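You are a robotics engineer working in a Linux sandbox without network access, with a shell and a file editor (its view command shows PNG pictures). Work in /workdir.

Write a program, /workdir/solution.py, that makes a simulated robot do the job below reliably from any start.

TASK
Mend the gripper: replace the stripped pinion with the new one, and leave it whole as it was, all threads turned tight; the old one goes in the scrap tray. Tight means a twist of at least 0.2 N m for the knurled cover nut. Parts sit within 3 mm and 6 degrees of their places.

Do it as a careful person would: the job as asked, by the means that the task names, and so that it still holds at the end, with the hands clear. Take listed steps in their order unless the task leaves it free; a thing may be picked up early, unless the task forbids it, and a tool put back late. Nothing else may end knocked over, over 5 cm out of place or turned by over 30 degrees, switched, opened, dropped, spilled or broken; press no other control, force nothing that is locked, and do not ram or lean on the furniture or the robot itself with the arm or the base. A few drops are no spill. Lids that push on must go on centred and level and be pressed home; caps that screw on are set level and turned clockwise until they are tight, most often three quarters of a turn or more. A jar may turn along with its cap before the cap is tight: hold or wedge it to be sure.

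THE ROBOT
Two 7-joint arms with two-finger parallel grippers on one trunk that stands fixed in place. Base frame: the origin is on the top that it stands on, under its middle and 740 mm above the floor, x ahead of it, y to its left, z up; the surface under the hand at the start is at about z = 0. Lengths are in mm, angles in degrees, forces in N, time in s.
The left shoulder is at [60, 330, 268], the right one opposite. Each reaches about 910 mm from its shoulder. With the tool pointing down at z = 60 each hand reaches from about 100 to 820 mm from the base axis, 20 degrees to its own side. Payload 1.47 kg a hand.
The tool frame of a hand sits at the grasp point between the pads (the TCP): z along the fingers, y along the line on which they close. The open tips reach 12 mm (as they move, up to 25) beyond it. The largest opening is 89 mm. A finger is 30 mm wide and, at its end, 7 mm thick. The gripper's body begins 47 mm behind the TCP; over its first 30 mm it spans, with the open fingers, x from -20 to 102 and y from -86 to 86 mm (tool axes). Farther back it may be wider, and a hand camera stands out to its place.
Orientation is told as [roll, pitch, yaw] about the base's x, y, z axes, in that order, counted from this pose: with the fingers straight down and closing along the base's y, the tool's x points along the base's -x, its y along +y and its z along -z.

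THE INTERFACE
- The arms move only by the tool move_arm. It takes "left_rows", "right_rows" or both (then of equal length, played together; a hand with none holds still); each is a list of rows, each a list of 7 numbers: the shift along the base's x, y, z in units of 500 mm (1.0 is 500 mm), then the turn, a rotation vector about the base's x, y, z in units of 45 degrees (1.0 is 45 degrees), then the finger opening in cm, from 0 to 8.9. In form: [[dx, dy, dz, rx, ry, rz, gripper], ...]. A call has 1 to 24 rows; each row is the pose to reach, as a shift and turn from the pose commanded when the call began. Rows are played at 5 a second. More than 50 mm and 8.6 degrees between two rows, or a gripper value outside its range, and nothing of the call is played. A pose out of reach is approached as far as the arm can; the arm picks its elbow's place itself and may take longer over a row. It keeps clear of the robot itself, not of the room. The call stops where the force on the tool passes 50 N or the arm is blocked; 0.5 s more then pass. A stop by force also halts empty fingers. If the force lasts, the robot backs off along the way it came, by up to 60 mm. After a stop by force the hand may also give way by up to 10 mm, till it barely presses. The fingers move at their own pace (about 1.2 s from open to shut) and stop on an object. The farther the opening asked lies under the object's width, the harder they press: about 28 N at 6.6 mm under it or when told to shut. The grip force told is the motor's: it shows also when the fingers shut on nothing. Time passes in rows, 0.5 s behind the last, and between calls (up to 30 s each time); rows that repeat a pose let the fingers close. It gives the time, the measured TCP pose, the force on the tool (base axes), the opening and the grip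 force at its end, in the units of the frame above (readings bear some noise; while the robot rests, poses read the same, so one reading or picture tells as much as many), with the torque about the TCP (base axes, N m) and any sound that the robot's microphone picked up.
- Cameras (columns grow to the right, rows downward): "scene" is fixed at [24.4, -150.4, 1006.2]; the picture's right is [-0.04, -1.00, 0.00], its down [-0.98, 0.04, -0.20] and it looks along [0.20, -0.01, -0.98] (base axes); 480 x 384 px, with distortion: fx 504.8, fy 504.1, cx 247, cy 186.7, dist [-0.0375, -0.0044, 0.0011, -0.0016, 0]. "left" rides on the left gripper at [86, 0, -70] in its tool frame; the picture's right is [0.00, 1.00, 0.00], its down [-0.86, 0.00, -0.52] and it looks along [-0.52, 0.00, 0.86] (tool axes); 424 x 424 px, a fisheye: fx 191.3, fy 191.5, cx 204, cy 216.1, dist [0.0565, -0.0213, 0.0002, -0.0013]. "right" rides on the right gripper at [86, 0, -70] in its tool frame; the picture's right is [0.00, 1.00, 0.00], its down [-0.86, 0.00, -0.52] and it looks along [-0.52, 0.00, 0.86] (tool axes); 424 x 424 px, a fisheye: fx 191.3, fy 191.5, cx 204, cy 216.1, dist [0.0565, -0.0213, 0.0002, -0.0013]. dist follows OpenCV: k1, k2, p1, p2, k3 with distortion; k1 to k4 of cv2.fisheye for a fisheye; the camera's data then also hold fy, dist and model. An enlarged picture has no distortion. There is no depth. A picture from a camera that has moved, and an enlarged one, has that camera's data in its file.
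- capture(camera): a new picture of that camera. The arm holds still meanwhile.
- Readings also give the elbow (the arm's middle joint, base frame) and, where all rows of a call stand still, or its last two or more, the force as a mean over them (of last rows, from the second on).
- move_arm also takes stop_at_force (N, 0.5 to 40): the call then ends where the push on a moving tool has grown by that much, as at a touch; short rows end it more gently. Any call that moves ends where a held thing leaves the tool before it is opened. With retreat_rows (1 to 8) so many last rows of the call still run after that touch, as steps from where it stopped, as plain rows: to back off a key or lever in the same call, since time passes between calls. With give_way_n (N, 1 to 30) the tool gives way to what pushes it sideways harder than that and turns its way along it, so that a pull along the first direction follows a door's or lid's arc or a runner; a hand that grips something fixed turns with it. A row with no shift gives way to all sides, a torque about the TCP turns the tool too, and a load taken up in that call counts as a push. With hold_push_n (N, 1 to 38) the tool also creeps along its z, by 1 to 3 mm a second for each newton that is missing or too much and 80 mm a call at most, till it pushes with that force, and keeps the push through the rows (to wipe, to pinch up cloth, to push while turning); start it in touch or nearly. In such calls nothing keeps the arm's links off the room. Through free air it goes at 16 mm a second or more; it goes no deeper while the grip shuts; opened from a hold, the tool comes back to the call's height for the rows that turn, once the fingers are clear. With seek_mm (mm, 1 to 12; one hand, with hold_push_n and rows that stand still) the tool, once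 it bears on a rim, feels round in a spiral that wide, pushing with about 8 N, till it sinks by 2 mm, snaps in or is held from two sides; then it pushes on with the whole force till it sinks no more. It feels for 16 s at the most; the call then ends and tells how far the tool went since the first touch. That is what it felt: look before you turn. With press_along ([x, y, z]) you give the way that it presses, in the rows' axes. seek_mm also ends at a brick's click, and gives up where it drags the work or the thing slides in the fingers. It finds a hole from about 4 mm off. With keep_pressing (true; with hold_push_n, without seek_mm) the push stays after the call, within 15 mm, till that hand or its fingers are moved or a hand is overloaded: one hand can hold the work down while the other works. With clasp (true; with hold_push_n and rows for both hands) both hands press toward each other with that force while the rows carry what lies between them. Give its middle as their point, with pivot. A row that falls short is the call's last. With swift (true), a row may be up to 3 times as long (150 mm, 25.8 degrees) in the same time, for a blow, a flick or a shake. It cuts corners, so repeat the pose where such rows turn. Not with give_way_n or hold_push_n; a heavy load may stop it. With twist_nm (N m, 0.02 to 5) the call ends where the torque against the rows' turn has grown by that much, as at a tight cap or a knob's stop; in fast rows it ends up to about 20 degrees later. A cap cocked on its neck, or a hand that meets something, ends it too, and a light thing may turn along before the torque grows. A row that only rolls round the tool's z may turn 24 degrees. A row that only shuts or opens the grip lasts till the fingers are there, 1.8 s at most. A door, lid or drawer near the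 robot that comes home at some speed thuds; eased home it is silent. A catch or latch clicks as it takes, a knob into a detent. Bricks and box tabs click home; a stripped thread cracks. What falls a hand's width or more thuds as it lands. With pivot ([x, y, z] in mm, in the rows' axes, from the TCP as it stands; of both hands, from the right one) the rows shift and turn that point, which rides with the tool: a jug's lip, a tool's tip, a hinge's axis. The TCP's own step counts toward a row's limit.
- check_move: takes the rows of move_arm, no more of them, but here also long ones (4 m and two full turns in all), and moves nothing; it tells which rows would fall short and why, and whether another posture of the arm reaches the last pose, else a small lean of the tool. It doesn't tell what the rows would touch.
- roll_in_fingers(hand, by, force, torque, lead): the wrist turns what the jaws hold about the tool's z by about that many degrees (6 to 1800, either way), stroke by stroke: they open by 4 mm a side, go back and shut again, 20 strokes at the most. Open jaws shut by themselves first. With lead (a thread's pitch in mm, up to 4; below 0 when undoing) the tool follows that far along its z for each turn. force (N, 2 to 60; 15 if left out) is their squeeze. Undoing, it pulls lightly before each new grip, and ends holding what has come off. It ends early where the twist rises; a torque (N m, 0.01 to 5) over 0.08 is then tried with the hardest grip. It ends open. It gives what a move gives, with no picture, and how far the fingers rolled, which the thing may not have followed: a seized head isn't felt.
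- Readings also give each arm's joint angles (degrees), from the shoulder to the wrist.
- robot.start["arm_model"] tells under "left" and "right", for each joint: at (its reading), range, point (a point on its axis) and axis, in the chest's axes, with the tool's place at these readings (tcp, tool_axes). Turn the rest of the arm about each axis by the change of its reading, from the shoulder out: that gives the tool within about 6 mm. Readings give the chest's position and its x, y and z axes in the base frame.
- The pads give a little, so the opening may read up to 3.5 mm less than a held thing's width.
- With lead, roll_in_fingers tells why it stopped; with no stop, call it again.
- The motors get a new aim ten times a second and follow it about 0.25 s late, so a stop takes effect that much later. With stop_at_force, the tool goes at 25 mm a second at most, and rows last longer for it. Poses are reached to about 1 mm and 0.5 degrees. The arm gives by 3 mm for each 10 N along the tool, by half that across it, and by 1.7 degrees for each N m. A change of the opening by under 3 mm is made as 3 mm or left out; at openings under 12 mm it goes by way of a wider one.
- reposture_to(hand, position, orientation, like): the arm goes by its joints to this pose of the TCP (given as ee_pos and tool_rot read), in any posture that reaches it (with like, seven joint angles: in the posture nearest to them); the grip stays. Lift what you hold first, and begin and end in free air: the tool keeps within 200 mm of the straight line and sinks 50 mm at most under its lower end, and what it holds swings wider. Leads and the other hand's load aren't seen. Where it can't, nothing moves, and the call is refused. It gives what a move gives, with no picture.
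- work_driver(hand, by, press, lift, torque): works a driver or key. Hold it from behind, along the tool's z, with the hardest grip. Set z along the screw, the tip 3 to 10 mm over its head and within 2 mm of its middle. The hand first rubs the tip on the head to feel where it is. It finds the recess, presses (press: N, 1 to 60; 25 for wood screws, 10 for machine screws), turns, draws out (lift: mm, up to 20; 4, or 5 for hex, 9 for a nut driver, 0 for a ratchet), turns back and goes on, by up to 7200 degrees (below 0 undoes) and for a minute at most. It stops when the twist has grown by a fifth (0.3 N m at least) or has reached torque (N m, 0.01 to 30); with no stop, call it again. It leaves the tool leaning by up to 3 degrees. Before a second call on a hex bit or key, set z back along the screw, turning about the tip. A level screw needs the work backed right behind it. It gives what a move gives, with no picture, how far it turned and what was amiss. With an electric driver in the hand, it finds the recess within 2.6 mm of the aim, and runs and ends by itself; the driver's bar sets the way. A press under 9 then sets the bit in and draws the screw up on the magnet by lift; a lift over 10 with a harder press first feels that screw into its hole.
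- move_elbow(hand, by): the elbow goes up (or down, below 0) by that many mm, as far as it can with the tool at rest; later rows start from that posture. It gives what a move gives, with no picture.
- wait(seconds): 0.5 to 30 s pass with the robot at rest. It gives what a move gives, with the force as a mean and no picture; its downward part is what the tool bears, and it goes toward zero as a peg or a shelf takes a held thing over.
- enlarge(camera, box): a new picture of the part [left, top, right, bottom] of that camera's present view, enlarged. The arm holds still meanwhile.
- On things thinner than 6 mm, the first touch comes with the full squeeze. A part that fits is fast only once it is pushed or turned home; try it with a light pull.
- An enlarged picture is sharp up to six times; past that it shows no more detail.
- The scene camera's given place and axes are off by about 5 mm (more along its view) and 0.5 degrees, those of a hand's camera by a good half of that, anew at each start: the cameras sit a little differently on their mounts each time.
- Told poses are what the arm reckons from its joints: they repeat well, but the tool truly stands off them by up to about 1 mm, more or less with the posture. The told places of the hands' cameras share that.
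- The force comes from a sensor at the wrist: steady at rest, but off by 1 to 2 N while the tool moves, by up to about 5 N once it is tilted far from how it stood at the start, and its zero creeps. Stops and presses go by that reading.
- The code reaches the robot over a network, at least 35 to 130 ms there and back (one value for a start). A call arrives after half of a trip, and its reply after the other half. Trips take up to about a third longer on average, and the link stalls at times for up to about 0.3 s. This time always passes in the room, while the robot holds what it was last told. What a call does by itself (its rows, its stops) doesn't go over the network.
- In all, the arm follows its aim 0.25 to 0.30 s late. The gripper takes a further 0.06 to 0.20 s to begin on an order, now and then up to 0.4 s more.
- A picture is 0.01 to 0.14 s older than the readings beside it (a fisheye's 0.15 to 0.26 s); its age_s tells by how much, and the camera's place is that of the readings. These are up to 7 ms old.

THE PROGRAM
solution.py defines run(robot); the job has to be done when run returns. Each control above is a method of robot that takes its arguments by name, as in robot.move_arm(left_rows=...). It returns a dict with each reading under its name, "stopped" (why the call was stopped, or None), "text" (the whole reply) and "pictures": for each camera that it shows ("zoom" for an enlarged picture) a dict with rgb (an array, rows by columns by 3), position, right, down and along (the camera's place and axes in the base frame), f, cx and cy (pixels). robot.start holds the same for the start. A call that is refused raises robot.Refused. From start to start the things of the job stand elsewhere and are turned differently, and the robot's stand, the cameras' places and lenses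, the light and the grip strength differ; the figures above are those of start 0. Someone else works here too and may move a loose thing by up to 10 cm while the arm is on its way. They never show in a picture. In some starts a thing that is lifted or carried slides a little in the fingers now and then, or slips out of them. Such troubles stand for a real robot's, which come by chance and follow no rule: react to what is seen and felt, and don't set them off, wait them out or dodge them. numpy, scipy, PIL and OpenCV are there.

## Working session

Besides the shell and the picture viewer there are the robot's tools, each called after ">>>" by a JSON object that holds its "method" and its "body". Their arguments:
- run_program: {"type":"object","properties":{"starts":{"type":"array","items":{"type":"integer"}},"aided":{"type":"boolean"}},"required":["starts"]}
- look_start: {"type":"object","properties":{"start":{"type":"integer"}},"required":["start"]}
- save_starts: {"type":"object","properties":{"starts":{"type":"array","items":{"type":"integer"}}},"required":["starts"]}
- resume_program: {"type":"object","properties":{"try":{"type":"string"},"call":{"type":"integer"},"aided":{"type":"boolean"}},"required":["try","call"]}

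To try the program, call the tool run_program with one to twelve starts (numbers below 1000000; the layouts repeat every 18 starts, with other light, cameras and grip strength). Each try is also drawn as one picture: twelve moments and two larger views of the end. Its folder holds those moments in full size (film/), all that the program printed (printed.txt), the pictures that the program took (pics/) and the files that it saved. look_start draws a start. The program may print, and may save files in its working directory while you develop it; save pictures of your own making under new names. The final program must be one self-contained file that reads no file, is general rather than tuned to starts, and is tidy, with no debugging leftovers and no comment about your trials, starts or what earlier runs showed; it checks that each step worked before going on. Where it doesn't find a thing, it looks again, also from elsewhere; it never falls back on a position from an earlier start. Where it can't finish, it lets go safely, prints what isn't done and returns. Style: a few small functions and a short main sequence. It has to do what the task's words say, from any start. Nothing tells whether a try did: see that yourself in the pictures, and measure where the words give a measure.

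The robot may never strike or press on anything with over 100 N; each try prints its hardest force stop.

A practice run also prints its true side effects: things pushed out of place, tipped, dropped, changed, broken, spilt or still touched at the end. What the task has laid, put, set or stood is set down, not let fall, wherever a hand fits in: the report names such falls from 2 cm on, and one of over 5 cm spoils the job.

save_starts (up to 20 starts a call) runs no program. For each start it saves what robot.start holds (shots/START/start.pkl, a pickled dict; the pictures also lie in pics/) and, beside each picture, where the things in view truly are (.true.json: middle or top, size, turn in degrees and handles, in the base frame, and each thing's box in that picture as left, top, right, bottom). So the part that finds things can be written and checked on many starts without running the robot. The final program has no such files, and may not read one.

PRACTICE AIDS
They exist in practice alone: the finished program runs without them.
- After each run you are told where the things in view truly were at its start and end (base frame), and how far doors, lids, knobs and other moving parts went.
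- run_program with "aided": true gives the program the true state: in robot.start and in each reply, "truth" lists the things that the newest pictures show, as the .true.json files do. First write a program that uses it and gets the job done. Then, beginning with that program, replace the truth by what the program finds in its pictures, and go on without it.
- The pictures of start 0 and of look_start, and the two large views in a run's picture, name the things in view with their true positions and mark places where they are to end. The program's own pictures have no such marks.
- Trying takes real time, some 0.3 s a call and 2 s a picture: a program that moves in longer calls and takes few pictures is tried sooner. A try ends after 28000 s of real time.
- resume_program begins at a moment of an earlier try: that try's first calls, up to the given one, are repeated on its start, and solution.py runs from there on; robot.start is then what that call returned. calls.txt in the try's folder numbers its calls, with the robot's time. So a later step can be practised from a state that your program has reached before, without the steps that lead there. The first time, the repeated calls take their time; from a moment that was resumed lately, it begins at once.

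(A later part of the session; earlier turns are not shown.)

View /workdir/runs/043_start165/film.png

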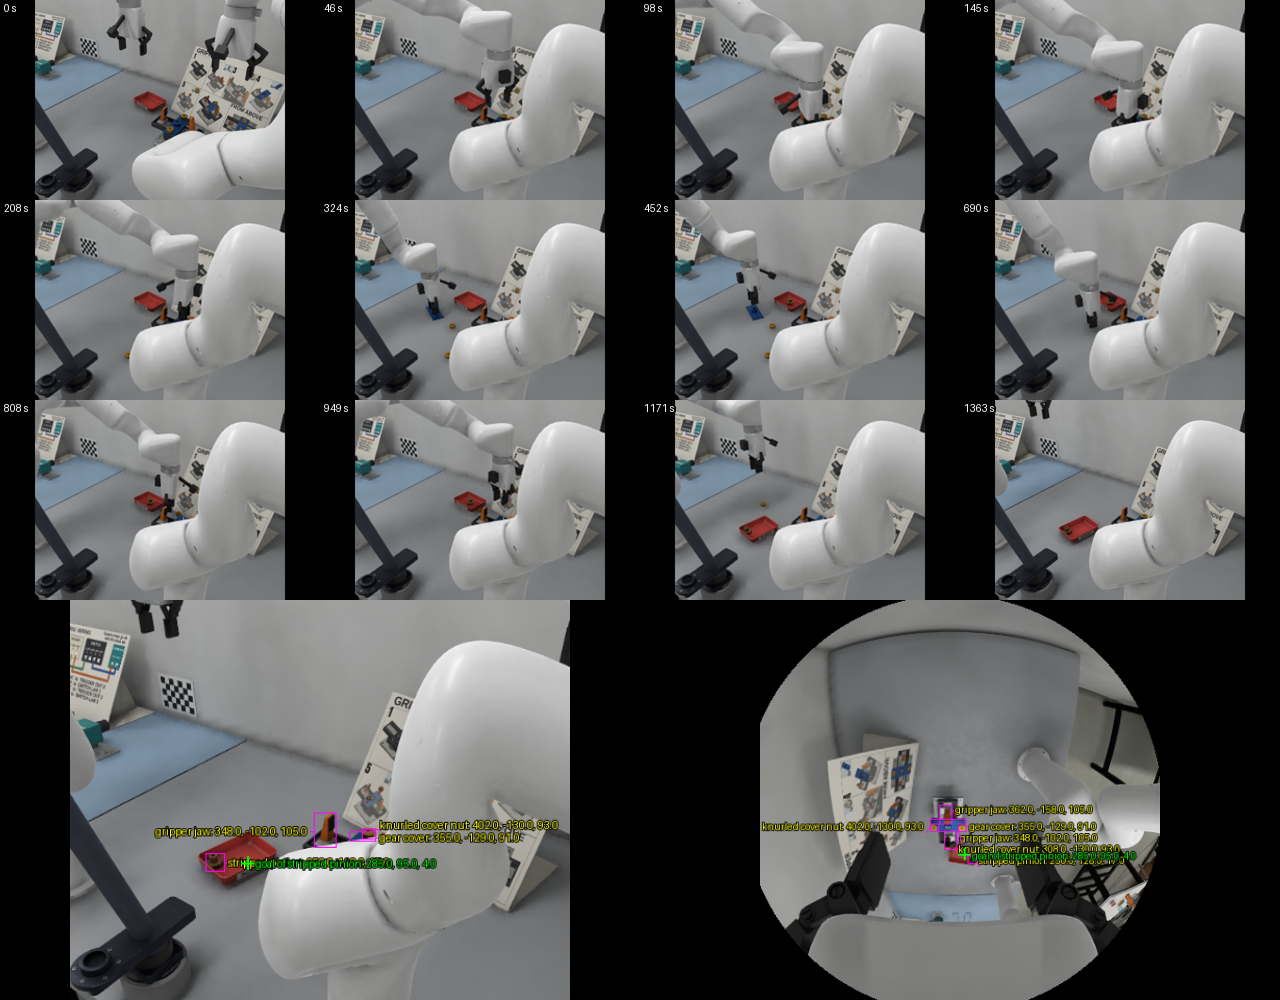

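```bash
cd /workdir/runs/043_start165; grep -n "SLIPPED\|LYING" log.txt | cut -c1-100; n=$(grep -n "SLIPPED" log.txt | tail -1 | cut -d: -f1); sed -n "$((n-3)),$((n+150))p" log.txt | cut -c1-210; ls pics | tail -60 | tr '\n' ' '; ls
```

```text
341:SLIPPED nut [ 408.  -104.7  136.8  175.9   -0. ]
367:LYING lie047 nut centre [506.41 -43.67  12.62] tilt 64.56 axis [0.88 0.18 0.43] yaw -11.86 low -
400:SLIPPED nut [412.5 -81.3 133.  187.4   0. ]
425:LYING lie055 nut centre [499.61  46.61   8.8 ] tilt 174.04 axis [-0.04 -0.09 -0.99] yaw 94.22 lo
475:LYING lie062 nut centre [368.17  83.46  14.08] tilt 138.46 axis [-0.57  0.34 -0.75] yaw -112.27 
  [633 l n8 o0 {'stop_at_force': 8}] t=866.6 [321.7, 66.0, 38.3] r=[0.0, 0.0, 149.4] w=25.9 g=21.2 F=[-0.2, -0.7, -1.1] Tz=-0.02 J=[38, 4, 7, 149, -1, 27, 16] j7=15.5 E=[113, 280, 557]
  [634 l n3 o0 {'stop_at_force': 12}] t=867.8 [321.7, 66.2, 48.2] r=[0.0, 0.0, 149.4] w=25.9 g=21.5 F=[-0.2, 0.0, -1.0] Tz=-0.02 J=[38, 2, 7, 149, -1, 29, 15] j7=15.2 E=[106, 286, 559]
  [637 l n24 o0 ] t=874.0 [412.5, -81.3, 133.0] r=[0.1, 0.1, -172.6] w=0.0 g=13.9 F=[-0.1, -0.2, -0.3] Tz=-0.02 J=[42, 20, 8, 108, -4, 52, 59] j7=59.2 E=[165, 226, 527] heard: thud stopped in row 24 (left hand)
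SLIPPED nut [412.5 -81.3 133.  187.4   0. ]
  [638 l n1 o36 ] t=875.5 [412.6, -81.1, 133.4] r=[0.0, 0.0, -172.6] w=36.0 g=0.1 F=[-0.1, 0.0, -0.8] Tz=-0.01 J=[42, 20, 8, 108, -4, 53, 59] j7=59.2 E=[164, 226, 527]
  [641 l n23 o36 ] t=881.3 [412.3, -81.4, 199.0] r=[0.1, 0.1, -116.2] w=36.0 g=0.1 F=[-0.1, -0.1, -1.0] Tz=-0.01 J=[47, 15, 3, 103, -1, 62, 114] j7=114.0 E=[145, 236, 538]
  [643 l n1 o36 ] t=882.3 [412.5, -81.2, 199.9] r=[0.1, 0.1, -115.8] w=36.0 g=0.0 F=[0.0, -0.2, -0.6] Tz=-0.01 J=[47, 15, 3, 103, -1, 62, 114] j7=114.4 E=[144, 236, 538]
FIT fit054 nut guess [412.5 -81.3  15. ] 63.95 -> [399.99 -75.49  15.  ] 63.39 score 0.3 
  [650 l n24 o36 ] t=891.0 [412.5, -81.6, 222.0] r=[-0.2, 0.0, 121.5] w=36.0 g=0.1 F=[0.0, -0.2, -0.7] Tz=-0.01 J=[35, 14, 17, 100, -5, 66, -6] j7=-5.7 E=[152, 248, 539]
  [651 l n1 o0 ] t=892.2 [412.2, -81.7, 222.4] r=[-0.2, 0.0, 121.7] w=36.0 g=0.0 F=[-0.4, -0.1, -0.7] Tz=-0.02 J=[48, 14, 2, 100, -1, 66, -8] j7=-8.4 E=[140, 239, 540]
  [653 l n19 o36 ] t=896.8 [412.7, -81.2, 239.6] r=[-0.1, -0.1, 20.3] w=36.0 g=0.0 F=[0.2, 0.0, -0.9] Tz=-0.02 J=[41, 13, 9, 99, -2, 68, -109] j7=-108.6 E=[143, 246, 541]
  [655 l n1 o36 ] t=897.8 [412.8, -81.2, 239.7] r=[-0.1, -0.1, 20.5] w=36.0 g=0.0 F=[0.1, 0.0, -0.8] Tz=-0.02 J=[41, 13, 9, 98, -2, 68, -108] j7=-108.5 E=[143, 246, 541]
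  [660 l n21 o36 ] t=904.3 [412.0, -81.8, 200.7] r=[0.2, -0.1, 95.8] w=36.0 g=0.0 F=[0.0, -0.1, -0.8] Tz=-0.01 J=[47, 15, 3, 102, -1, 63, -34] j7=-34.2 E=[145, 236, 537]
  [662 l n1 o36 ] t=905.2 [412.7, -81.1, 199.7] r=[0.0, 0.3, 95.7] w=36.0 g=0.0 F=[-0.3, 0.1, -0.2] Tz=-0.01 J=[46, 15, 3, 103, -1, 62, -34] j7=-34.4 E=[144, 237, 538]
  [667 l n22 o36 ] t=911.9 [412.7, -81.2, 230.5] r=[0.0, 0.3, 170.3] w=36.0 g=0.0 F=[-0.1, -0.1, -0.5] Tz=-0.02 J=[52, 13, -3, 100, 0, 66, 39] j7=39.4 E=[135, 238, 541]
  [669 l n1 o36 ] t=913.0 [412.6, -80.9, 229.2] r=[-0.4, 0.0, 170.8] w=36.0 g=0.1 F=[-0.1, -0.2, -0.7] Tz=-0.01 J=[52, 14, -3, 99, 0, 67, 40] j7=39.9 E=[137, 236, 540]
  [674 l n21 o36 ] t=919.5 [412.2, -81.5, 200.2] r=[-0.1, 0.0, -114.3] w=36.0 g=0.0 F=[-0.3, -0.3, -0.6] Tz=-0.01 J=[61, 15, -13, 102, 4, 63, 112] j7=112.3 E=[132, 224, 537]
  [676 l n1 o36 ] t=920.5 [412.3, -81.5, 200.4] r=[-0.1, 0.0, -114.4] w=36.0 g=0.1 F=[-0.4, -0.3, -0.6] Tz=-0.01 J=[61, 15, -13, 102, 4, 63, 112] j7=112.3 E=[132, 224, 537]
DENSEST [497.5  43.7  10. ] [0.78 0.74 0.76 0.68]
  [683 l n24 o36 ] t=929.2 [434.4, 49.3, 165.2] r=[0.0, 0.0, 126.2] w=36.0 g=0.1 F=[-0.1, -0.3, -0.4] Tz=-0.02 J=[44, 4, -8, 123, 1, 53, -18] j7=-17.5 E=[116, 285, 557]
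  [685 l n18 o36 ] t=933.6 [425.3, 139.5, 140.1] r=[-0.1, -0.1, 36.7] w=36.0 g=0.0 F=[-0.3, -0.5, -0.4] Tz=-0.01 J=[38, -4, -10, 137, -1, 47, -115] j7=-114.9 E=[90, 318, 564]
  [687 l n1 o36 ] t=934.6 [426.1, 140.1, 139.8] r=[0.0, -0.1, 36.8] w=36.0 g=0.1 F=[-0.3, -0.1, -0.3] Tz=-0.01 J=[38, -4, -11, 137, -1, 47, -115] j7=-114.9 E=[91, 318, 564]
  [692 l n21 o36 ] t=941.2 [386.0, -0.9, 100.5] r=[0.1, -0.1, 111.9] w=36.0 g=0.0 F=[0.1, -0.2, -0.8] Tz=-0.02 J=[53, 10, -8, 128, 2, 43, -24] j7=-24.2 E=[126, 254, 548]
  [694 l n1 o36 ] t=942.2 [386.0, -0.8, 99.6] r=[0.1, -0.1, 111.8] w=36.0 g=0.1 F=[0.1, 0.2, -0.5] Tz=-0.01 J=[53, 10, -8, 128, 2, 42, -24] j7=-24.3 E=[127, 253, 548]
  [699 l n22 o36 ] t=949.0 [470.1, -73.2, 130.6] r=[0.1, -0.2, 167.0] w=36.0 g=0.0 F=[-0.4, -0.5, -0.5] Tz=-0.01 J=[55, 26, -12, 99, 7, 56, 27] j7=27.1 E=[170, 193, 508]
  [701 l n1 o36 ] t=950.0 [469.8, -73.2, 129.7] r=[-0.3, 0.2, 166.9] w=36.0 g=0.1 F=[-0.1, 0.0, -0.4] Tz=-0.02 J=[55, 26, -12, 99, 6, 55, 28] j7=27.5 E=[169, 193, 508]
  [706 l n21 o36 ] t=956.7 [378.9, 60.9, 99.8] r=[0.1, 0.4, -98.3] w=36.0 g=0.1 F=[0.2, -0.3, -0.4] Tz=-0.01 J=[65, 2, -24, 138, 1, 40, 121] j7=121.4 E=[105, 286, 559]
  [708 l n1 o36 ] t=957.7 [379.2, 60.8, 100.0] r=[-0.3, 0.1, -98.4] w=36.0 g=0.0 F=[0.1, -0.1, -0.2] Tz=-0.01 J=[64, 2, -24, 138, 2, 40, 120] j7=120.5 E=[105, 286, 559]
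LYING lie055 nut centre [499.61  46.61   8.8 ] tilt 174.04 axis [-0.04 -0.09 -0.99] yaw 94.22 low 0.0 shares [0.74 0.63 0.67 0.42] [ -86.91  -95.29 -112.9 ] 
  [715 l n24 o36 ] t=976.8 [436.7, 51.3, 87.8] r=[-0.2, -11.5, 108.1] w=36.0 g=0.1 F=[-0.2, -0.4, -0.7] Tz=-0.03 J=[53, 18, -15, 118, -2, 54, -32] j7=-31.8 E=[154, 227, 531]
  [717 l n18 o36 ] t=981.2 [482.5, 48.8, 77.4] r=[-0.4, -20.0, -7.7] w=36.0 g=0.0 F=[-0.8, -0.3, -0.5] Tz=0.01 J=[39, 13, -5, 135, -28, 16, -128] j7=-128.1 E=[155, 260, 542]
  [719 l n1 o36 ] t=982.2 [482.9, 48.8, 77.0] r=[0.3, -20.1, -7.8] w=36.0 g=0.0 F=[-0.2, -0.5, -0.7] Tz=0.01 J=[39, 13, -6, 134, -29, 16, -127] j7=-127.1 E=[155, 259, 541]
  [720 l n1 o36 ] t=983.0 [490.2, 47.8, 59.3] r=[-0.1, -19.7, -7.1] w=36.0 g=0.1 F=[0.0, -0.2, -1.0] Tz=0.0 J=[39, 17, -6, 133, -29, 14, -126] j7=-126.3 E=[169, 249, 533]
  [721 l n8 o36 {'stop_at_force': 6}] t=985.3 [498.9, 46.1, 31.8] r=[-0.1, -20.3, -7.6] w=36.0 g=0.3 F=[-0.3, -0.4, 1.4] Tz=0.01 J=[42, 22, -10, 131, -30, 9, -125] j7=-125.4 E=[184, 229, 519]
  [722 l n1 o0 ] t=991.0 [499.3, 45.9, 32.3] r=[0.0, -20.4, -7.7] w=28.4 g=20.7 F=[0.1, -0.5, 2.6] Tz=0.02 J=[43, 22, -11, 131, -30, 10, -125] j7=-125.3 E=[184, 229, 519]
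  [723 l n8 o0 {'stop_at_force': 8}] t=993.3 [498.9, 46.8, 39.5] r=[0.0, -20.4, -7.7] w=28.4 g=20.2 F=[-0.2, 0.0, -1.1] Tz=0.02 J=[42, 21, -10, 132, -30, 10, -126] j7=-126.0 E=[180, 234, 523]
  [724 l n12 o0 {'stop_at_force': 12}] t=996.4 [483.1, 48.4, 81.3] r=[-0.2, -20.3, -7.6] w=28.4 g=20.8 F=[-0.5, -0.5, -1.9] Tz=0.01 J=[41, 13, -7, 135, -27, 16, -128] j7=-128.3 E=[151, 260, 543]
  [727 l n24 o0 ] t=1002.6 [406.7, 119.2, 74.6] r=[-0.2, 0.1, 64.7] w=28.4 g=20.4 F=[0.1, -0.2, -1.4] Tz=-0.02 J=[33, 3, -2, 142, 0, 35, -84] j7=-84.2 E=[119, 294, 558]
  [729 l n17 o0 ] t=1006.9 [372.0, 148.1, 68.0] r=[0.0, 59.8, 75.0] w=28.4 g=21.5 F=[0.2, -0.3, -1.8] Tz=-0.04 J=[16, 15, -16, 142, 67, 71, -158] j7=-157.6 E=[185, 309, 537]
  [731 l n1 o0 ] t=1007.9 [372.5, 148.6, 49.6] r=[1.2, 61.0, 75.9] w=28.4 g=20.7 F=[0.8, -1.2, 10.2] Tz=-0.11 J=[15, 20, -15, 141, 68, 72, -160] j7=-160.3 E=[206, 306, 526]
  [734 l n2 o0 ] t=1010.3 [364.9, 117.2, 42.7] r=[-0.6, 59.5, 74.4] w=28.4 g=20.4 F=[0.8, 3.2, 11.9] Tz=-0.06 J=[18, 19, -12, 142, 74, 67, -161] j7=-160.7 E=[200, 296, 528]
  [735 l n22 o0 {'stop_at_force': 3}] t=1011.5 [364.8, 116.9, 42.8] r=[0.1, 59.5, 74.6] w=28.4 g=21.1 F=[-0.6, 0.3, 1.7] Tz=-0.02 J=[18, 19, -12, 142, 73, 68, -160] j7=-160.2 E=[201, 296, 528] stopped in row 3 
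  [737 l n1 o36 ] t=1013.9 [364.8, 116.8, 43.0] r=[0.1, 59.5, 74.6] w=36.0 g=0.1 F=[-0.1, -0.9, 0.5] Tz=-0.01 J=[18, 19, -12, 142, 73, 68, -160] j7=-160.2 E=[201, 296, 528]
  [738 l n2 o36 ] t=1015.7 [376.6, 157.8, 68.1] r=[0.0, 59.5, 74.5] w=36.0 g=0.0 F=[0.3, -0.4, -0.4] Tz=-0.06 J=[14, 16, -16, 141, 65, 72, -158] j7=-157.5 E=[188, 312, 536]
FIT fit056 nut guess [357.49  92.3   15.  ] 171.83 -> [365.98  85.    15.  ] 172.27 score 0.62 
FIT fit057 nut guess [365.98  85.    15.  ] 172.27 -> [365.92  85.02  15.  ] 172.27 score 0.27 
  [743 l n24 o36 ] t=1023.9 [365.3, 85.5, 200.2] r=[-0.3, 0.1, 142.1] w=36.0 g=0.0 F=[-0.1, 0.1, -0.4] Tz=-0.02 J=[-8, -19, 44, 135, 15, 59, -11] j7=-11.2 E=[8, 286, 558]
  [744 l n1 o0 ] t=1025.6 [365.0, 86.0, 200.4] r=[-0.2, 0.0, 142.1] w=36.0 g=0.0 F=[-0.5, 0.1, -0.9] Tz=-0.01 J=[34, -13, 5, 136, 1, 58, 0] j7=-0.1 E=[44, 335, 565]
  [746 l n1 o36 ] t=1026.6 [365.5, 84.9, 198.8] r=[0.3, -0.2, 142.1] w=36.0 g=0.1 F=[-0.5, -0.1, -0.4] Tz=-0.02 J=[33, -13, 5, 135, 2, 58, -1] j7=-0.6 E=[46, 334, 565]
FIT fit058 nut guess [365.98  85.    15.  ] 172.27 -> [365.37  84.58  15.  ] 171.78 score 0.68 
FIT fit059 nut guess [365.37  84.58  15.  ] 171.78 -> [365.17  84.53  15.  ] 171.78 score 0.37 
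  [751 l n21 o36 ] t=1033.5 [366.3, 84.7, 80.2] r=[-0.2, 0.0, 142.1] w=36.0 g=0.1 F=[-0.2, 0.0, -0.3] Tz=-0.02 J=[33, 0, 6, 144, 0, 36, 1] j7=1.1 E=[102, 296, 561]
  [753 l n1 o36 ] t=1034.5 [365.1, 84.1, 79.8] r=[0.0, 0.4, 141.6] w=36.0 g=0.0 F=[-0.4, 0.1, -0.6] Tz=-0.01 J=[33, 0, 6, 145, 0, 35, 0] j7=0.5 E=[101, 297, 561]
FIT fit060 nut guess [365.37  84.58  15.  ] 171.78 -> [365.32  85.18  15.  ] 170.8 score 0.62 
FIT fit061 nut guess [365.32  85.18  15.  ] 170.8 -> [365.15  85.14  15.  ] 170.8 score 0.31 
  [756 l n1 o36 ] t=1036.8 [365.9, 85.7, 59.2] r=[0.3, -0.2, 141.6] w=36.0 g=0.0 F=[-0.3, -0.3, -0.3] Tz=-0.02 J=[32, 4, 6, 145, 0, 32, 0] j7=0.2 E=[116, 288, 557]
  [757 l n8 o36 {'stop_at_force': 6}] t=1038.2 [365.8, 84.6, 52.3] r=[-0.1, 0.0, 141.6] w=36.0 g=0.3 F=[0.1, -0.2, 0.8] Tz=-0.02 J=[33, 5, 6, 145, -1, 30, 1] j7=1.3 E=[121, 284, 556] stopped in row 4 (left hand
  [759 l n1 o36 ] t=1040.2 [365.2, 85.6, 91.7] r=[-0.2, 0.1, 141.6] w=36.0 g=0.0 F=[-0.4, -0.9, -0.9] Tz=-0.03 J=[32, -2, 6, 144, 0, 38, 0] j7=0.4 E=[94, 302, 562]
  [764 l n24 o36 ] t=1047.5 [364.8, 85.0, 240.8] r=[-0.3, 0.0, 31.6] w=36.0 g=0.1 F=[-0.2, 0.0, -0.4] Tz=-0.02 J=[43, -16, -4, 131, -1, 64, -109] j7=-108.8 E=[41, 352, 564]
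  [766 l n1 o36 ] t=1048.5 [365.8, 85.6, 239.7] r=[0.2, 0.1, 31.2] w=36.0 g=0.0 F=[-0.2, 0.0, -0.4] Tz=-0.02 J=[43, -15, -4, 131, -1, 65, -109] j7=-109.2 E=[43, 350, 565]
  [771 l n21 o36 ] t=1055.0 [365.2, 85.0, 199.7] r=[0.3, -0.3, 106.1] w=36.0 g=0.1 F=[0.0, -0.2, -0.5] Tz=-0.02 J=[34, -13, 4, 135, 1, 58, -36] j7=-36.1 E=[46, 334, 565]
  [773 l n1 o36 ] t=1056.0 [365.7, 84.8, 200.2] r=[0.1, 0.2, 106.6] w=36.0 g=0.1 F=[-0.3, -0.2, -0.4] Tz=-0.01 J=[34, -13, 4, 136, 1, 58, -36] j7=-35.9 E=[45, 336, 565]
  [778 l n21 o36 ] t=1062.5 [365.1, 85.8, 229.8] r=[0.2, 0.3, -178.9] w=36.0 g=0.0 F=[-0.3, -0.2, -0.5] Tz=-0.02 J=[25, -16, 13, 132, 4, 62, 37] j7=36.6 E=[28, 332, 564]
  [780 l n1 o36 ] t=1063.5 [365.9, 84.8, 230.9] r=[-0.3, 0.0, -178.4] w=36.0 g=0.1 F=[-0.1, 0.0, -0.5] Tz=-0.01 J=[25, -15, 13, 132, 4, 63, 37] j7=37.3 E=[31, 331, 564]
  [785 l n21 o36 ] t=1070.0 [364.5, 85.0, 199.4] r=[-0.5, -0.1, -104.1] w=36.0 g=0.1 F=[-0.1, 0.0, -0.5] Tz=-0.02 J=[19, -14, 19, 135, 6, 58, 110] j7=110.2 E=[35, 321, 564]
  [786 l n1 o0 ] t=1071.2 [364.2, 84.7, 199.3] r=[0.0, 0.0, -104.2] w=36.0 g=0.1 F=[0.3, 0.0, -0.4] Tz=-0.01 J=[37, -13, 2, 136, 0, 57, 114] j7=114.2 E=[46, 338, 565]
  [788 l n1 o36 ] t=1072.2 [365.6, 85.7, 200.1] r=[0.0, -0.1, -103.7] w=36.0 g=0.2 F=[0.3, -0.3, 0.1] Tz=-0.01 J=[37, -13, 2, 136, 1, 58, 114] j7=114.5 E=[47, 338, 565]
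DENSEST [365.32  85.18  15.  ] [0.8  0.81 0.85 0.81]
  [795 l n24 o36 ] t=1080.8 [332.2, 147.2, 168.0] r=[0.0, 0.1, 127.6] w=36.0 g=0.0 F=[0.0, 0.2, -0.3] Tz=-0.01 J=[51, -25, -17, 150, -9, 54, -11] j7=-11.4 E=[24, 399, 555]
  [797 l n18 o36 ] t=1085.1 [303.4, 186.9, 145.2] r=[-0.1, -0.1, 31.5] w=36.0 g=0.0 F=[0.1, -0.6, -0.5] Tz=-0.02 J=[65, -38, -36, 159, -26, 56, -97] j7=-97.4 E=[26, 477, 525]
  [799 l n1 o36 ] t=1086.2 [303.0, 187.7, 144.9] r=[0.0, 0.0, 31.6] w=36.0 g=0.0 F=[0.0, -0.1, -0.7] Tz=-0.02 J=[65, -38, -36, 159, -26, 56, -97] j7=-97.4 E=[26, 477, 524]
  [804 l n21 o36 ] t=1092.7 [249.9, 51.5, 105.4] r=[0.4, 0.0, 105.9] w=36.0 g=0.0 F=[0.3, 0.3, -0.5] Tz=-0.02 J=[67, -14, -12, 154, -4, 40, -16] j7=-15.6 E=[62, 353, 565]
  [806 l n1 o36 ] t=1093.7 [249.8, 51.3, 105.3] r=[-0.1, -0.1, 106.3] w=36.0 g=0.1 F=[0.4, 0.1, -0.2] Tz=-0.02 J=[67, -14, -11, 154, -4, 40, -14] j7=-14.5 E=[62, 352, 565]
  [811 l n24 o36 ] t=1100.8 [344.4, -2.3, 134.0] r=[-0.3, 0.0, -162.5] w=36.0 g=0.1 F=[0.0, -0.2, -0.6] Tz=-0.02 J=[53, 2, -4, 132, 0, 47, 67] j7=67.0 E=[99, 284, 560]
  [813 l n8 o36 ] t=1103.3 [409.1, -25.8, 135.5] r=[-0.1, 0.0, -158.7] w=36.0 g=0.0 F=[0.1, 0.2, -0.4] Tz=-0.02 J=[50, 12, -5, 118, 1, 50, 66] j7=65.9 E=[134, 248, 544]
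  [815 l n1 o36 ] t=1104.3 [408.5, -27.0, 134.1] r=[-0.1, 0.0, -158.8] w=36.0 g=0.1 F=[0.5, 0.1, -0.1] Tz=-0.01 J=[50, 12, -5, 118, 1, 50, 66] j7=66.0 E=[135, 247, 544]
  [820 l n21 o36 ] t=1110.8 [482.1, 57.0, 105.5] r=[-0.1, 0.2, -103.6] w=36.0 g=0.1 F=[0.0, 0.1, -0.4] Tz=-0.02 J=[50, 16, -18, 119, 7, 46, 105] j7=104.6 E=[155, 241, 536]
  [822 l n1 o36 ] t=1111.8 [481.6, 56.4, 105.6] r=[0.4, -0.2, -103.7] w=36.0 g=0.1 F=[0.1, 0.0, -0.2] Tz=-0.02 J=[50, 16, -18, 120, 7, 45, 104] j7=104.5 E=[154, 242, 537]
LYING lie062 nut centre [368.17  83.46  14.08] tilt 138.46 axis [-0.57  0.34 -0.75] yaw -112.27 low 0.0 shares [0.76 0.84 0.92 0.83] [-246.2  -254.91 -256.55] 
  [829 l n24 o36 ] t=1127.8 [419.6, 70.6, 92.1] r=[0.1, 0.0, 109.6] w=36.0 g=0.0 F=[-0.1, -0.1, -0.5] Tz=-0.02 J=[36, 7, 0, 133, 0, 40, -35] j7=-34.7 E=[132, 278, 552]
  [831 l n18 o36 ] t=1132.2 [374.7, 84.1, 82.3] r=[0.3, -0.1, 0.0] w=36.0 g=0.0 F=[0.0, 0.2, 0.0] Tz=-0.01 J=[30, 1, 8, 142, -1, 36, -141] j7=-141.3 E=[107, 294, 560]
  [833 l n1 o36 ] t=1133.2 [374.6, 84.0, 82.2] r=[0.3, -0.1, 0.0] w=36.0 g=0.1 F=[0.2, 0.2, 0.0] Tz=-0.01 J=[30, 1, 8, 142, -1, 36, -141] j7=-141.2 E=[107, 294, 560]
  [834 l n1 o36 ] t=1134.0 [375.0, 84.5, 61.9] r=[-0.4, 0.1, 0.0] w=36.0 g=0.0 F=[0.4, -0.5, -0.6] Tz=-0.01 J=[30, 4, 8, 143, 0, 32, -142] j7=-141.9 E=[120, 287, 556]
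  [835 l n8 o36 {'stop_at_force': 6}] t=1136.3 [375.0, 84.3, 32.1] r=[-0.4, 0.1, 0.0] w=36.0 g=0.1 F=[0.0, 0.2, -0.4] Tz=-0.01 J=[30, 9, 7, 144, -2, 27, -141] j7=-140.9 E=[142, 275, 549]
  [836 l n1 o0 ] t=1137.8 [374.8, 84.7, 32.0] r=[-0.1, 0.0, 0.1] w=25.6 g=21.5 F=[0.1, -0.1, -0.3] Tz=-0.01 J=[30, 9, 7, 144, -2, 27, -140] j7=-140.2 E=[142, 275, 549]
  [837 l n8 o0 {'stop_at_force': 8}] t=1140.0 [375.3, 84.5, 41.4] r=[-0.1, 0.0, 0.1] w=25.6 g=20.9 F=[0.2, 0.1, -1.1] Tz=-0.02 J=[30, 8, 8, 144, -2, 29, -141] j7=-140.6 E=[135, 278, 551]
  [838 l n3 o0 {'stop_at_force': 12}] t=1141.3 [375.0, 84.8, 51.6] r=[-0.1, 0.0, 0.1] w=25.6 g=21.1 F=[0.2, 0.1, -0.6] Tz=-0.01 J=[30, 6, 8, 144, -2, 30, -141] j7=-140.9 E=[128, 283, 554]
  [841 l n24 o0 ] t=1147.4 [405.3, 159.6, 65.8] r=[0.4, 60.2, 86.2] w=25.6 g=21.0 F=[0.1, -0.1, -0.8] Tz=-0.02 J=[5, 15, -7, 143, 73, 66, -156] j7=-155.8 E=[187, 325, 537]
  [843 l n13 o0 ] t=1150.8 [419.4, 283.7, 66.1] r=[-0.3, 59.7, 104.8] w=25.6 g=21.4 F=[0.5, -0.4, -0.5] Tz=-0.05 J=[-6, 13, -17, 147, 74, 68, -158] j7=-158.0 E=[171, 357, 543]
  [845 l n1 o0 ] t=1151.8 [419.3, 284.0, 45.2] r=[0.3, 60.3, 105.3] w=25.6 g=21.2 F=[0.3, 0.1, -0.5] Tz=-0.05 J=[-7, 18, -16, 145, 76, 68, -162] j7=-161.5 E=[195, 360, 532]
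  [848 l n2 o0 ] t=1154.2 [428.1, 250.0, 41.2] r=[-0.3, 59.7, 104.9] w=25.6 g=20.9 F=[0.5, 0.0, -1.2] Tz=-0.07 J=[-3, 17, -12, 146, 82, 65, -161] j7=-161.3 E=[196, 349, 532]
  [849 l n21 o0 {'stop_at_force': 3}] t=1157.5 [428.8, 250.6, 25.6] r=[-0.2, 59.9, 104.9] w=25.6 g=21.2 F=[0.4, -0.5, -0.7] Tz=-0.05 J=[-4, 21, -12, 145, 83, 65, -164] j7=-163.9 E=[212, 351, 523] stopped in row
  [851 l n1 o36 ] t=1159.9 [428.7, 250.7, 25.5] r=[-0.1, 59.9, 104.9] w=36.0 g=0.1 F=[0.4, -0.4, -0.7] Tz=-0.04 J=[-4, 21, -12, 145, 83, 65, -164] j7=-163.8 E=[212, 351, 523]
  [852 l n2 o36 ] t=1161.0 [417.3, 292.7, 50.8] r=[0.4, 59.9, 105.2] w=36.0 g=0.0 F=[0.2, -0.3, -0.7] Tz=-0.03 J=[-8, 17, -16, 145, 74, 69, -160] j7=-160.4 E=[189, 362, 534]
FIT fit063 nut guess [435.84 230.7   15.  ] -3.49 -> [439.51 223.24  15.  ] -4.02 score 0.22 
  [857 l n24 o36 ] t=1168.3 [435.3, 233.8, 200.1] r=[0.6, 3.0, 158.8] w=36.0 g=0.2 F=[0.4, 0.2, -0.5] Tz=-0.02 J=[-28, -21, 39, 139, 17, 56, -21] j7=-20.7 E=[17, 270, 556]
  [858 l n1 o0 ] t=1169.9 [435.4, 234.5, 199.4] r=[0.1, 0.2, 158.8] w=36.0 g=0.0 F=[0.1, 0.2, -0.4] Tz=-0.02 J=[8, -14, 5, 136, 2, 57, -8] j7=-8.4 E=[39, 328, 565]
  [860 l n1 o36 ] t=1171.0 [435.0, 230.1, 200.7] r=[-0.1, -0.2, 161.5] w=36.0 g=0.1 F=[0.0, 0.4, -0.4] Tz=-0.01 J=[8, -14, 6, 136, 2, 58, -5] j7=-4.9 E=[41, 327, 565]
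  [862 l n1 o36 ] t=1172.0 [436.2, 230.5, 199.9] r=[-0.1, -0.2, 161.5] w=36.0 g=0.0 F=[-0.1, 0.2, -0.7] Tz=-0.01 J=[8, -14, 6, 136, 2, 58, -5] j7=-5.0 E=[42, 327, 565]
FIT fit064 nut guess [435.84 230.7   15.  ] -3.49 -> [440.37 214.28  15.  ] -2.99 score 0.6 
FIT fit065 nut guess [440.37 214.28  15.  ] -2.99 -> [440.25 214.    15.  ] -2.99 score 0.39 
  [867 l n21 o36 ] t=1179.1 [440.8, 214.7, 79.1] r=[0.2, 0.1, 161.9] w=36.0 g=0.0 F=[-0.1, 0.1, -0.6] Tz=-0.02 J=[9, 1, 8, 143, 0, 35, -1] j7=-1.4 E=[117, 314, 560]
  [869 l n1 o36 ] t=1180.2 [439.9, 214.2, 79.4] r=[0.2, 0.1, 161.9] w=36.0 g=0.1 F=[0.3, 0.1, -0.6] Tz=-0.02 J=[9, 1, 8, 143, 0, 35, -1] j7=-1.3 E=[116, 314, 560]
FIT fit066 nut guess [440.37 214.28  15.  ] -2.99 -> [439.82 214.5   15.  ] -3.42 score 0.64 
FIT fit067 nut guess [439.82 214.5   15.  ] -3.42 -> [439.69 214.38  15.  ] -3.42 score 0.3 
  [872 l n1 o36 ] t=1182.4 [440.0, 213.7, 59.8] r=[-0.5, 0.0, 162.4] w=36.0 g=0.1 F=[0.3, 0.1, -0.7] Tz=-0.01 J=[9, 4, 8, 144, -2, 32, 1] j7=1.2 E=[132, 311, 556]
  [873 l n8 o36 {'stop_at_force': 6}] t=1184.7 [439.7, 215.5, 29.5] r=[0.3, 0.0, 162.0] w=36.0 g=0.1 F=[0.0, -0.1, -0.4] Tz=-0.01 J=[9, 9, 7, 144, -2, 26, 0] j7=0.2 E=[157, 308, 549]
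  [874 l n1 o0 ] t=1185.9 [439.6, 215.5, 29.5] r=[0.3, 0.0, 162.0] w=25.9 g=20.9 F=[-0.1, 0.0, -0.3] Tz=-0.01 J=[9, 9, 7, 144, -2, 26, 0] j7=0.2 E=[157, 308, 549]
  [875 l n8 o0 {'stop_at_force': 8}] t=1188.2 [439.9, 215.5, 38.7] r=[0.2, 0.0, 162.0] w=25.9 g=20.8 F=[0.3, 0.1, -0.8] Tz=-0.02 J=[9, 8, 8, 144, -2, 28, 0] j7=-0.2 E=[149, 309, 551]
  [876 l n3 o0 {'stop_at_force': 12}] t=1189.5 [439.8, 215.5, 48.4] r=[-0.4, -0.1, 162.0] w=25.9 g=21.1 F=[-0.2, -0.2, -1.0] Tz=-0.02 J=[9, 6, 7, 144, -2, 30, 1] j7=0.8 E=[141, 310, 554]
  [879 l n24 o0 ] t=1195.7 [431.7, -61.2, 124.3] r=[-0.2, 0.0, -172.7] w=25.9 g=20.9 F=[0.2, -0.4, -1.3] Tz=-0.02 J=[32, 21, 16, 109, -7, 52, 59] j7=58.9 E=[180, 239, 525]
  [881 l n4 o0 ] t=1197.3 [402.2, -129.3, 138.0] r=[-0.2, -0.1, -179.9] w=25.9 g=21.3 F=[0.4, 0.1, -0.4] Tz=-0.02 J=[37, 26, 19, 99, -10, 57, 60] j7=59.8 E=[187, 212, 510]
  [883 l n1 o0 ] t=1198.3 [402.1, -128.9, 140.4] r=[0.1, 0.1, -179.6] w=25.9 g=21.1 F=[-0.1, 0.0, -0.5] Tz=-0.01 J=[37, 25, 19, 100, -10, 56, 60] j7=60.0 E=[186, 214, 511]
FIT fit068 nut guess [ 402.65 -128.92  125.9 ] 14.98 -> [ 400.5  -128.95  125.12] 14.98 score 0.58 
HOLD [ -0.52   0.   -14.5 ] -165.42 -> [  1.42  -0.19 -15.28] -165.42
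  [886 l n1 o0 ] t=1200.5 [403.6, -129.9, 133.0] r=[0.1, 0.1, -179.6] w=25.9 g=20.5 F=[0.0, 0.4, -0.9] Tz=-0.01 J=[37, 26, 19, 100, -10, 56, 60] j7=60.1 E=[189, 211, 509]
  [887 l n1 o0 ] t=1201.3 [403.3, -129.6, 127.9] r=[0.0, 0.0, -179.6] w=25.9 g=20.7 F=[0.3, 0.2, -1.1] Tz=-0.01 J=[37, 27, 19, 100, -10, 55, 60] j7=60.1 E=[190, 210, 508]
  [888 l n9 o0 {'stop_at_force': 5}] t=1203.5 [403.7, -129.8, 123.9] r=[0.0, 0.0, -179.6] w=25.9 g=20.6 F=[0.4, 0.2, -0.1] Tz=-0.01 J=[37, 27, 18, 100, -10, 55, 60] j7=60.2 E=[191, 209, 506] stopped in row 7 (l
TOUCH nut off [-0.03 -0.02  1.62  0.05  0.  ]
  [890 l n2 o0 {'seek_mm': 4}] t=1213.4 [400.6, -129.8, 120.7] r=[0.0, 0.6, -179.0] w=25.9 g=20.4 F=[1.1, 0.1, 0.5] Tz=-0.01 J=[38, 27, 18, 101, -11, 54, 62] j7=61.5 E=[189, 209, 507] the left tool went since t
SEEK nut off [-3.13 -0.02 -1.58  0.65  0.  ]
  [892 l n5 o0 ] t=1216.2 [401.3, -129.0, 120.4] r=[-0.2, 0.4, 146.1] w=25.9 g=20.8 F=[0.1, 3.2, 0.4] Tz=0.01 J=[33, 28, 24, 101, -14, 54, 28] j7=28.5 E=[198, 215, 506]
  [893 l n8 o0 {'stop_at_force': 8}] t=1218.0 [401.4, -129.0, 120.4] r=[0.0, 0.1, 146.1] w=25.9 g=21.0 F=[1.9, 2.6, -2.4] Tz=-0.02 J=[33, 28, 24, 101, -14, 54, 28] j7=28.3 E=[199, 215, 505] stopped in row 5 (le
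  [895 l n1 o36 ] t=1221.2 [401.5, -129.1, 120.4] r=[0.1, 0.0, 146.1] w=35.6 g=0.0 F=[0.8, 0.1, -0.7] Tz=-0.01 J=[33, 28, 24, 101, -13, 54, 28] j7=28.2 E=[199, 215, 505]
  [896 l n1 o36 ] t=1222.0 [401.0, -130.5, 121.9] r=[0.1, 0.0, 146.1] w=35.6 g=0.1 F=[0.5, -0.1, -0.6] Tz=-0.02 J=[33, 28, 24, 100, -13, 55, 28] j7=28.3 E=[199, 215, 505]
  [898 l n6 o36 ] t=1224.0 [401.4, -130.6, 121.8] r=[-0.1, 0.1, -78.8] w=35.6 g=0.0 F=[0.8, -0.2, -0.4] Tz=-0.02 J=[53, 26, 1, 100, 0, 54, 155] j7=154.9 E=[166, 190, 508]
  [899 l n1 o36 ] t=1224.9 [402.0, -130.1, 121.8] r=[-0.1, 0.1, -79.1] w=35.6 g=0.1 F=[0.6, 0.0, -0.5] Tz=-0.02 J=[53, 26, 1, 100, 0, 54, 154] j7=154.5 E=[166, 190, 508]
  [901 l n1 o0 ] t=1226.3 [402.1, -130.2, 121.8] r=[0.0, 0.1, -79.1] w=25.9 g=21.2 F=[1.2, -0.2, -0.2] Tz=-0.02 J=[53, 26, 1, 100, 0, 54, 154] j7=154.5 E=[166, 190, 508]
  [902 l n1 o0 ] t=1227.2 [402.1, -130.2, 121.8] r=[-0.1, 0.1, -79.2] w=25.9 g=21.3 F=[0.3, 0.8, 2.1] Tz=-0.02 J=[53, 26, 1, 100, 0, 54, 154] j7=154.5 E=[166, 190, 508]
  [903 l n14 o0 {'twist_nm': 0.13}] t=1230.6 [402.4, -129.7, 120.9] r=[0.1, -0.2, -28.1] w=25.9 g=20.7 F=[0.9, -0.1, -0.6] Tz=-0.01 J=[10, 39, 54, 99, -36, 61, -132] j7=-132.3 E=[257, 253, 477]
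  [904 l n1 o36 ] t=1231.9 [402.4, -129.7, 120.8] r=[0.1, -0.2, -28.1] w=35.6 g=0.1 F=[0.4, 0.0, -0.5] Tz=-0.02 J=[10, 39, 54, 99, -36, 61, -132] j7=-132.3 E=[257, 253, 477]
  [906 l n14 o36 ] t=1235.5 [402.5, -129.8, 120.5] r=[0.1, 0.1, -78.7] w=35.6 g=0.0 F=[-0.1, 0.1, -0.8] Tz=-0.02 J=[54, 26, -1, 100, 0, 54, 154] j7=154.4 E=[163, 188, 508]
  [907 l n1 o36 ] t=1236.3 [401.9, -130.4, 120.3] r=[0.2, 0.1, -79.0] w=35.6 g=0.1 F=[0.2, -0.2, -0.8] Tz=-0.02 J=[54, 26, -1, 100, 0, 54, 154] j7=154.3 E=[163, 188, 508]
  [909 l n1 o0 ] t=1237.7 [401.8, -129.5, 120.3] r=[0.2, 0.1, -79.0] w=25.9 g=20.5 F=[0.9, -0.1, -0.5] Tz=0.0 J=[54, 26, -1, 101, 0, 54, 154] j7=154.3 E=[163, 188, 509]
  [910 l n1 o0 ] t=1238.6 [401.9, -129.4, 120.3] r=[-0.1, -0.1, -79.0] w=25.9 g=20.9 F=[-0.1, 1.0, 1.4] Tz=-0.02 J=[54, 26, -1, 101, 0, 53, 154] j7=154.0 E=[164, 189, 509]
  [911 l n14 o0 {'twist_nm': 0.13}] t=1242.1 [401.7, -129.1, 119.5] r=[-0.1, -0.4, -28.1] w=25.9 g=20.1 F=[-0.1, 0.4, -0.9] Tz=-0.03 J=[9, 39, 55, 99, -36, 61, -132] j7=-131.9 E=[258, 255, 477]
  [912 l n1 o36 ] t=1243.1 [401.7, -129.2, 119.5] r=[-0.1, -0.4, -28.1] w=35.6 g=0.0 F=[0.1, 0.1, -0.9] Tz=-0.02 J=[9, 39, 55, 99, -36, 61, -132] j7=-131.9 E=[258, 255, 477]
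  [914 l n14 o36 ] t=1246.8 [401.8, -129.3, 120.0] r=[-0.3, -0.4, -78.9] w=35.6 g=0.1 F=[0.0, 0.0, -1.0] Tz=-0.02 J=[54, 26, 0, 101, 1, 53, 154] j7=153.9 E=[164, 190, 509]
  [915 l n1 o36 ] t=1247.6 [402.4, -129.7, 119.2] r=[0.0, 0.3, -79.2] w=35.6 g=0.0 F=[0.4, -0.2, -0.8] Tz=-0.02 J=[54, 26, 0, 100, 0, 54, 154] j7=154.1 E=[165, 188, 508]
  [917 l n1 o0 ] t=1249.0 [401.9, -129.8, 119.2] r=[-0.1, 0.3, -79.2] w=25.6 g=20.9 F=[-1.0, -0.4, 0.1] Tz=0.0 J=[54, 26, 0, 100, 0, 54, 154] j7=154.1 E=[165, 188, 508]
  [918 l n1 o0 ] t=1249.9 [401.9, -129.7, 119.2] r=[0.0, 0.1, -79.2] w=25.6 g=20.5 F=[-2.4, 2.0, 2.6] Tz=-0.02 J=[54, 26, 0, 100, 0, 54, 154] j7=154.1 E=[164, 188, 508]
  [919 l n14 o0 {'twist_nm': 0.13}] t=1253.3 [401.8, -129.8, 118.5] r=[0.3, -0.1, -28.5] w=25.6 g=20.8 F=[-2.2, 2.3, 0.1] Tz=0.01 J=[10, 39, 53, 99, -36, 61, -133] j7=-132.7 E=[257, 251, 477]
  [920 l n1 o36 ] t=1254.8 [402.5, -130.6, 118.4] r=[0.3, -0.1, -28.0] w=35.6 g=0.1 F=[-0.1, -0.3, -0.7] Tz=-0.01 J=[10, 39, 53, 98, -35, 61, -132] j7=-132.3 E=[257, 251, 476]
  [922 l n14 o36 ] t=1258.4 [402.4, -130.1, 118.7] r=[0.2, -0.2, -78.8] w=35.6 g=0.0 F=[0.4, -0.2, -0.8] Tz=-0.02 J=[54, 26, -1, 101, 0, 53, 154] j7=154.4 E=[164, 188, 508]
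  [923 l n1 o36 ] t=1259.3 [402.2, -129.9, 118.2] r=[0.2, -0.2, -79.1] w=35.6 g=0.1 F=[0.1, -0.1, -0.7] Tz=-0.02 J=[54, 26, 0, 101, 0, 53, 154] j7=154.2 E=[164, 188, 508]
  [925 l n1 o0 ] t=1261.0 [401.9, -130.2, 118.3] r=[0.0, 0.3, -79.1] w=25.6 g=20.9 F=[-1.0, 0.1, -0.4] Tz=-0.02 J=[54, 26, 0, 100, 0, 54, 154] j7=154.2 E=[165, 187, 507]
  [926 l n1 o0 ] t=1261.8 [401.9, -130.1, 118.3] r=[0.0, -0.1, -79.0] w=25.6 g=20.5 F=[-0.9, 0.2, 1.6] Tz=-0.01 J=[54, 26, 0, 101, 0, 53, 154] j7=154.1 E=[164, 188, 508]
  [927 l n14 o0 {'twist_nm': 0.13}] t=1265.3 [402.1, -129.8, 117.7] r=[0.1, -0.4, -28.1] w=25.6 g=20.7 F=[-0.3, -0.2, -0.6] Tz=-0.01 J=[10, 39, 53, 99, -36, 60, -132] j7=-132.4 E=[257, 252, 477]
  [928 l n1 o36 ] t=1266.6 [402.2, -129.8, 117.7] r=[0.1, -0.4, -28.1] w=36.0 g=0.1 F=[0.3, 0.0, -0.6] Tz=-0.01 J=[10, 39, 53, 99, -36, 60, -132] j7=-132.3 E=[257, 252, 477]
  [930 l n14 o36 ] t=1270.2 [402.4, -129.6, 117.5] r=[0.1, -0.1, -78.9] w=36.0 g=0.0 F=[0.1, -0.5, -0.8] Tz=-0.02 J=[54, 26, 0, 101, 0, 53, 154] j7=154.4 E=[165, 188, 508]
  [931 l n1 o36 ] t=1271.1 [402.5, -129.8, 118.1] r=[0.2, -0.1, -79.2] w=36.0 g=0.0 F=[0.4, -0.2, -0.5] Tz=-0.01 J=[54, 26, 0, 101, 0, 53, 154] j7=154.2 E=[165, 189, 508]
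  [933 l n1 o0 ] t=1272.5 [402.2, -129.8, 118.1] r=[0.1, -0.1, -79.2] w=25.9 g=20.4 F=[-0.5, -0.4, -0.7] Tz=-0.01 J=[54, 26, 0, 101, 0, 53, 154] j7=154.2 E=[165, 189, 508]
  [934 l n1 o0 ] t=1273.4 [402.2, -129.8, 118.1] r=[0.1, -0.1, -79.2] w=25.9 g=20.7 F=[-0.6, 0.4, 1.3] Tz=-0.02 J=[54, 26, 0, 101, 0, 53, 154] j7=154.2 E=[165, 189, 508]
  [935 l n14 o0 {'twist_nm': 0.13}] t=1276.9 [402.2, -129.8, 117.4] r=[-0.1, -0.4, -28.0] w=25.9 g=20.9 F=[0.2, -0.6, -0.4] Tz=-0.04 J=[10, 39, 54, 99, -36, 60, -132] j7=-132.2 E=[257, 253, 477]
710_zoom.json 710_zoom.png 717_zoom.json 717_zoom.png 724_zoom.json 724_zoom.png 731_zoom.json 731_zoom.png 733_left.json 733_left.png 742_zoom.json 742_zoom.png 749_zoom.json 749_zoom.png 757_zoom.json 757_zoom.png 764_zoom.json 764_zoom.png 766_left.json 766_left.png 788_left.json 788_left.png 795_zoom.json 795_zoom.png 803_zoom.json 803_zoom.png 810_zoom.json 810_zoom.png 816_left.json 816_left.png 823_zoom.json 823_zoom.png 831_zoom.json 831_zoom.png 838_zoom.json 838_zoom.png 846_zoom.json 846_zoom.png 848_left.json 848_left.png 857_zoom.json 857_zoom.png 864_zoom.json 864_zoom.png 873_zoom.json 873_zoom.png 881_zoom.json 881_zoom.png 883_left.json 883_left.png 904_left.json 904_left.png 911_zoom.json 911_zoom.png 922_zoom.json 922_zoom.png 929_zoom.json 929_zoom.png 943_zoom.json 943_zoom.png calls.txt
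film
film.png
fit001.jpg
fit001.pkl
fit002.jpg
fit002.pkl
fit003.jpg
fit003.pkl
fit004.jpg
fit004.pkl
fit005.jpg
fit005.pkl
fit006.jpg
fit006.pkl
fit007.jpg
fit007.pkl
fit008.jpg
fit008.pkl
fit009.jpg
fit009.pkl
fit010.jpg
fit010.pkl
fit011.jpg
fit011.pkl
fit012.jpg
fit012.pkl
fit013.jpg
fit013.pkl
fit014.jpg
fit014.pkl
fit015.jpg
fit015.pkl
fit016.jpg
fit016.pkl
fit017.jpg
fit017.pkl
fit018.jpg
fit018.pkl
fit019.jpg
fit019.pkl
fit020.jpg
fit020.pkl
fit021.jpg
fit021.pkl
fit022.jpg
fit022.pkl
fit023.jpg
fit023.pkl
fit024.jpg
fit024.pkl
fit025.jpg
fit025.pkl
fit026.jpg
fit026.pkl
fit027.jpg
fit027.pkl
fit028.jpg
fit028.pkl
fit029.jpg
fit029.pkl
fit030.jpg
fit030.pkl
fit031.jpg
fit031.pkl
fit032.jpg
fit032.pkl
fit033.jpg
fit033.pkl
fit034.jpg
fit034.pkl
fit035.jpg
fit035.pkl
fit036.jpg
fit036.pkl
fit037.jpg
fit037.pkl
fit038.jpg
fit038.pkl
fit039.jpg
fit039.pkl
fit040.jpg
fit040.pkl
fit041.jpg
fit041.pkl
fit042.jpg
fit042.pkl
fit043.jpg
fit043.pkl
fit044.jpg
fit044.pkl
fit045.jpg
fit045.pkl
fit046.jpg
fit046.pkl
fit048.jpg
fit048.pkl
fit049.jpg
fit049.pkl
fit050.jpg
fit050.pkl
fit051.jpg
fit051.pkl
fit052.jpg
fit052.pkl
fit053.jpg
fit053.pkl
fit054.jpg
fit054.pkl
fit056.jpg
fit056.pkl
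fit057.jpg
fit057.pkl
fit058.jpg
fit058.pkl
fit059.jpg
fit059.pkl
fit060.jpg
fit060.pkl
fit061.jpg
fit061.pkl
fit063.jpg
fit063.pkl
fit064.jpg
fit064.pkl
fit065.jpg
fit065.pkl
fit066.jpg
fit066.pkl
fit067.jpg
fit067.pkl
fit068.jpg
fit068.pkl
fit069.jpg
fit069.pkl
fit070.jpg
fit070.pkl
fit071.jpg
fit071.pkl
lie047.jpg
lie047.pkl
lie055.jpg
lie055.pkl
lie062.jpg
lie062.pkl
log.txt
pics
printed.txt
solution.py
wide0010.pkl
wide0116.pkl
wide0196.pkl
wide0229.pkl
wide0263.pkl
wide0375.pkl
wide0520.pkl
wide0553.pkl
wide0586.pkl
wide0607.pkl
wide0647.pkl
wide0680.pkl
wide0712.pkl
wide0733.pkl
wide0761.pkl
wide0792.pkl
wide0826.pkl
wide0847.pkl
wide0977.pkl
```

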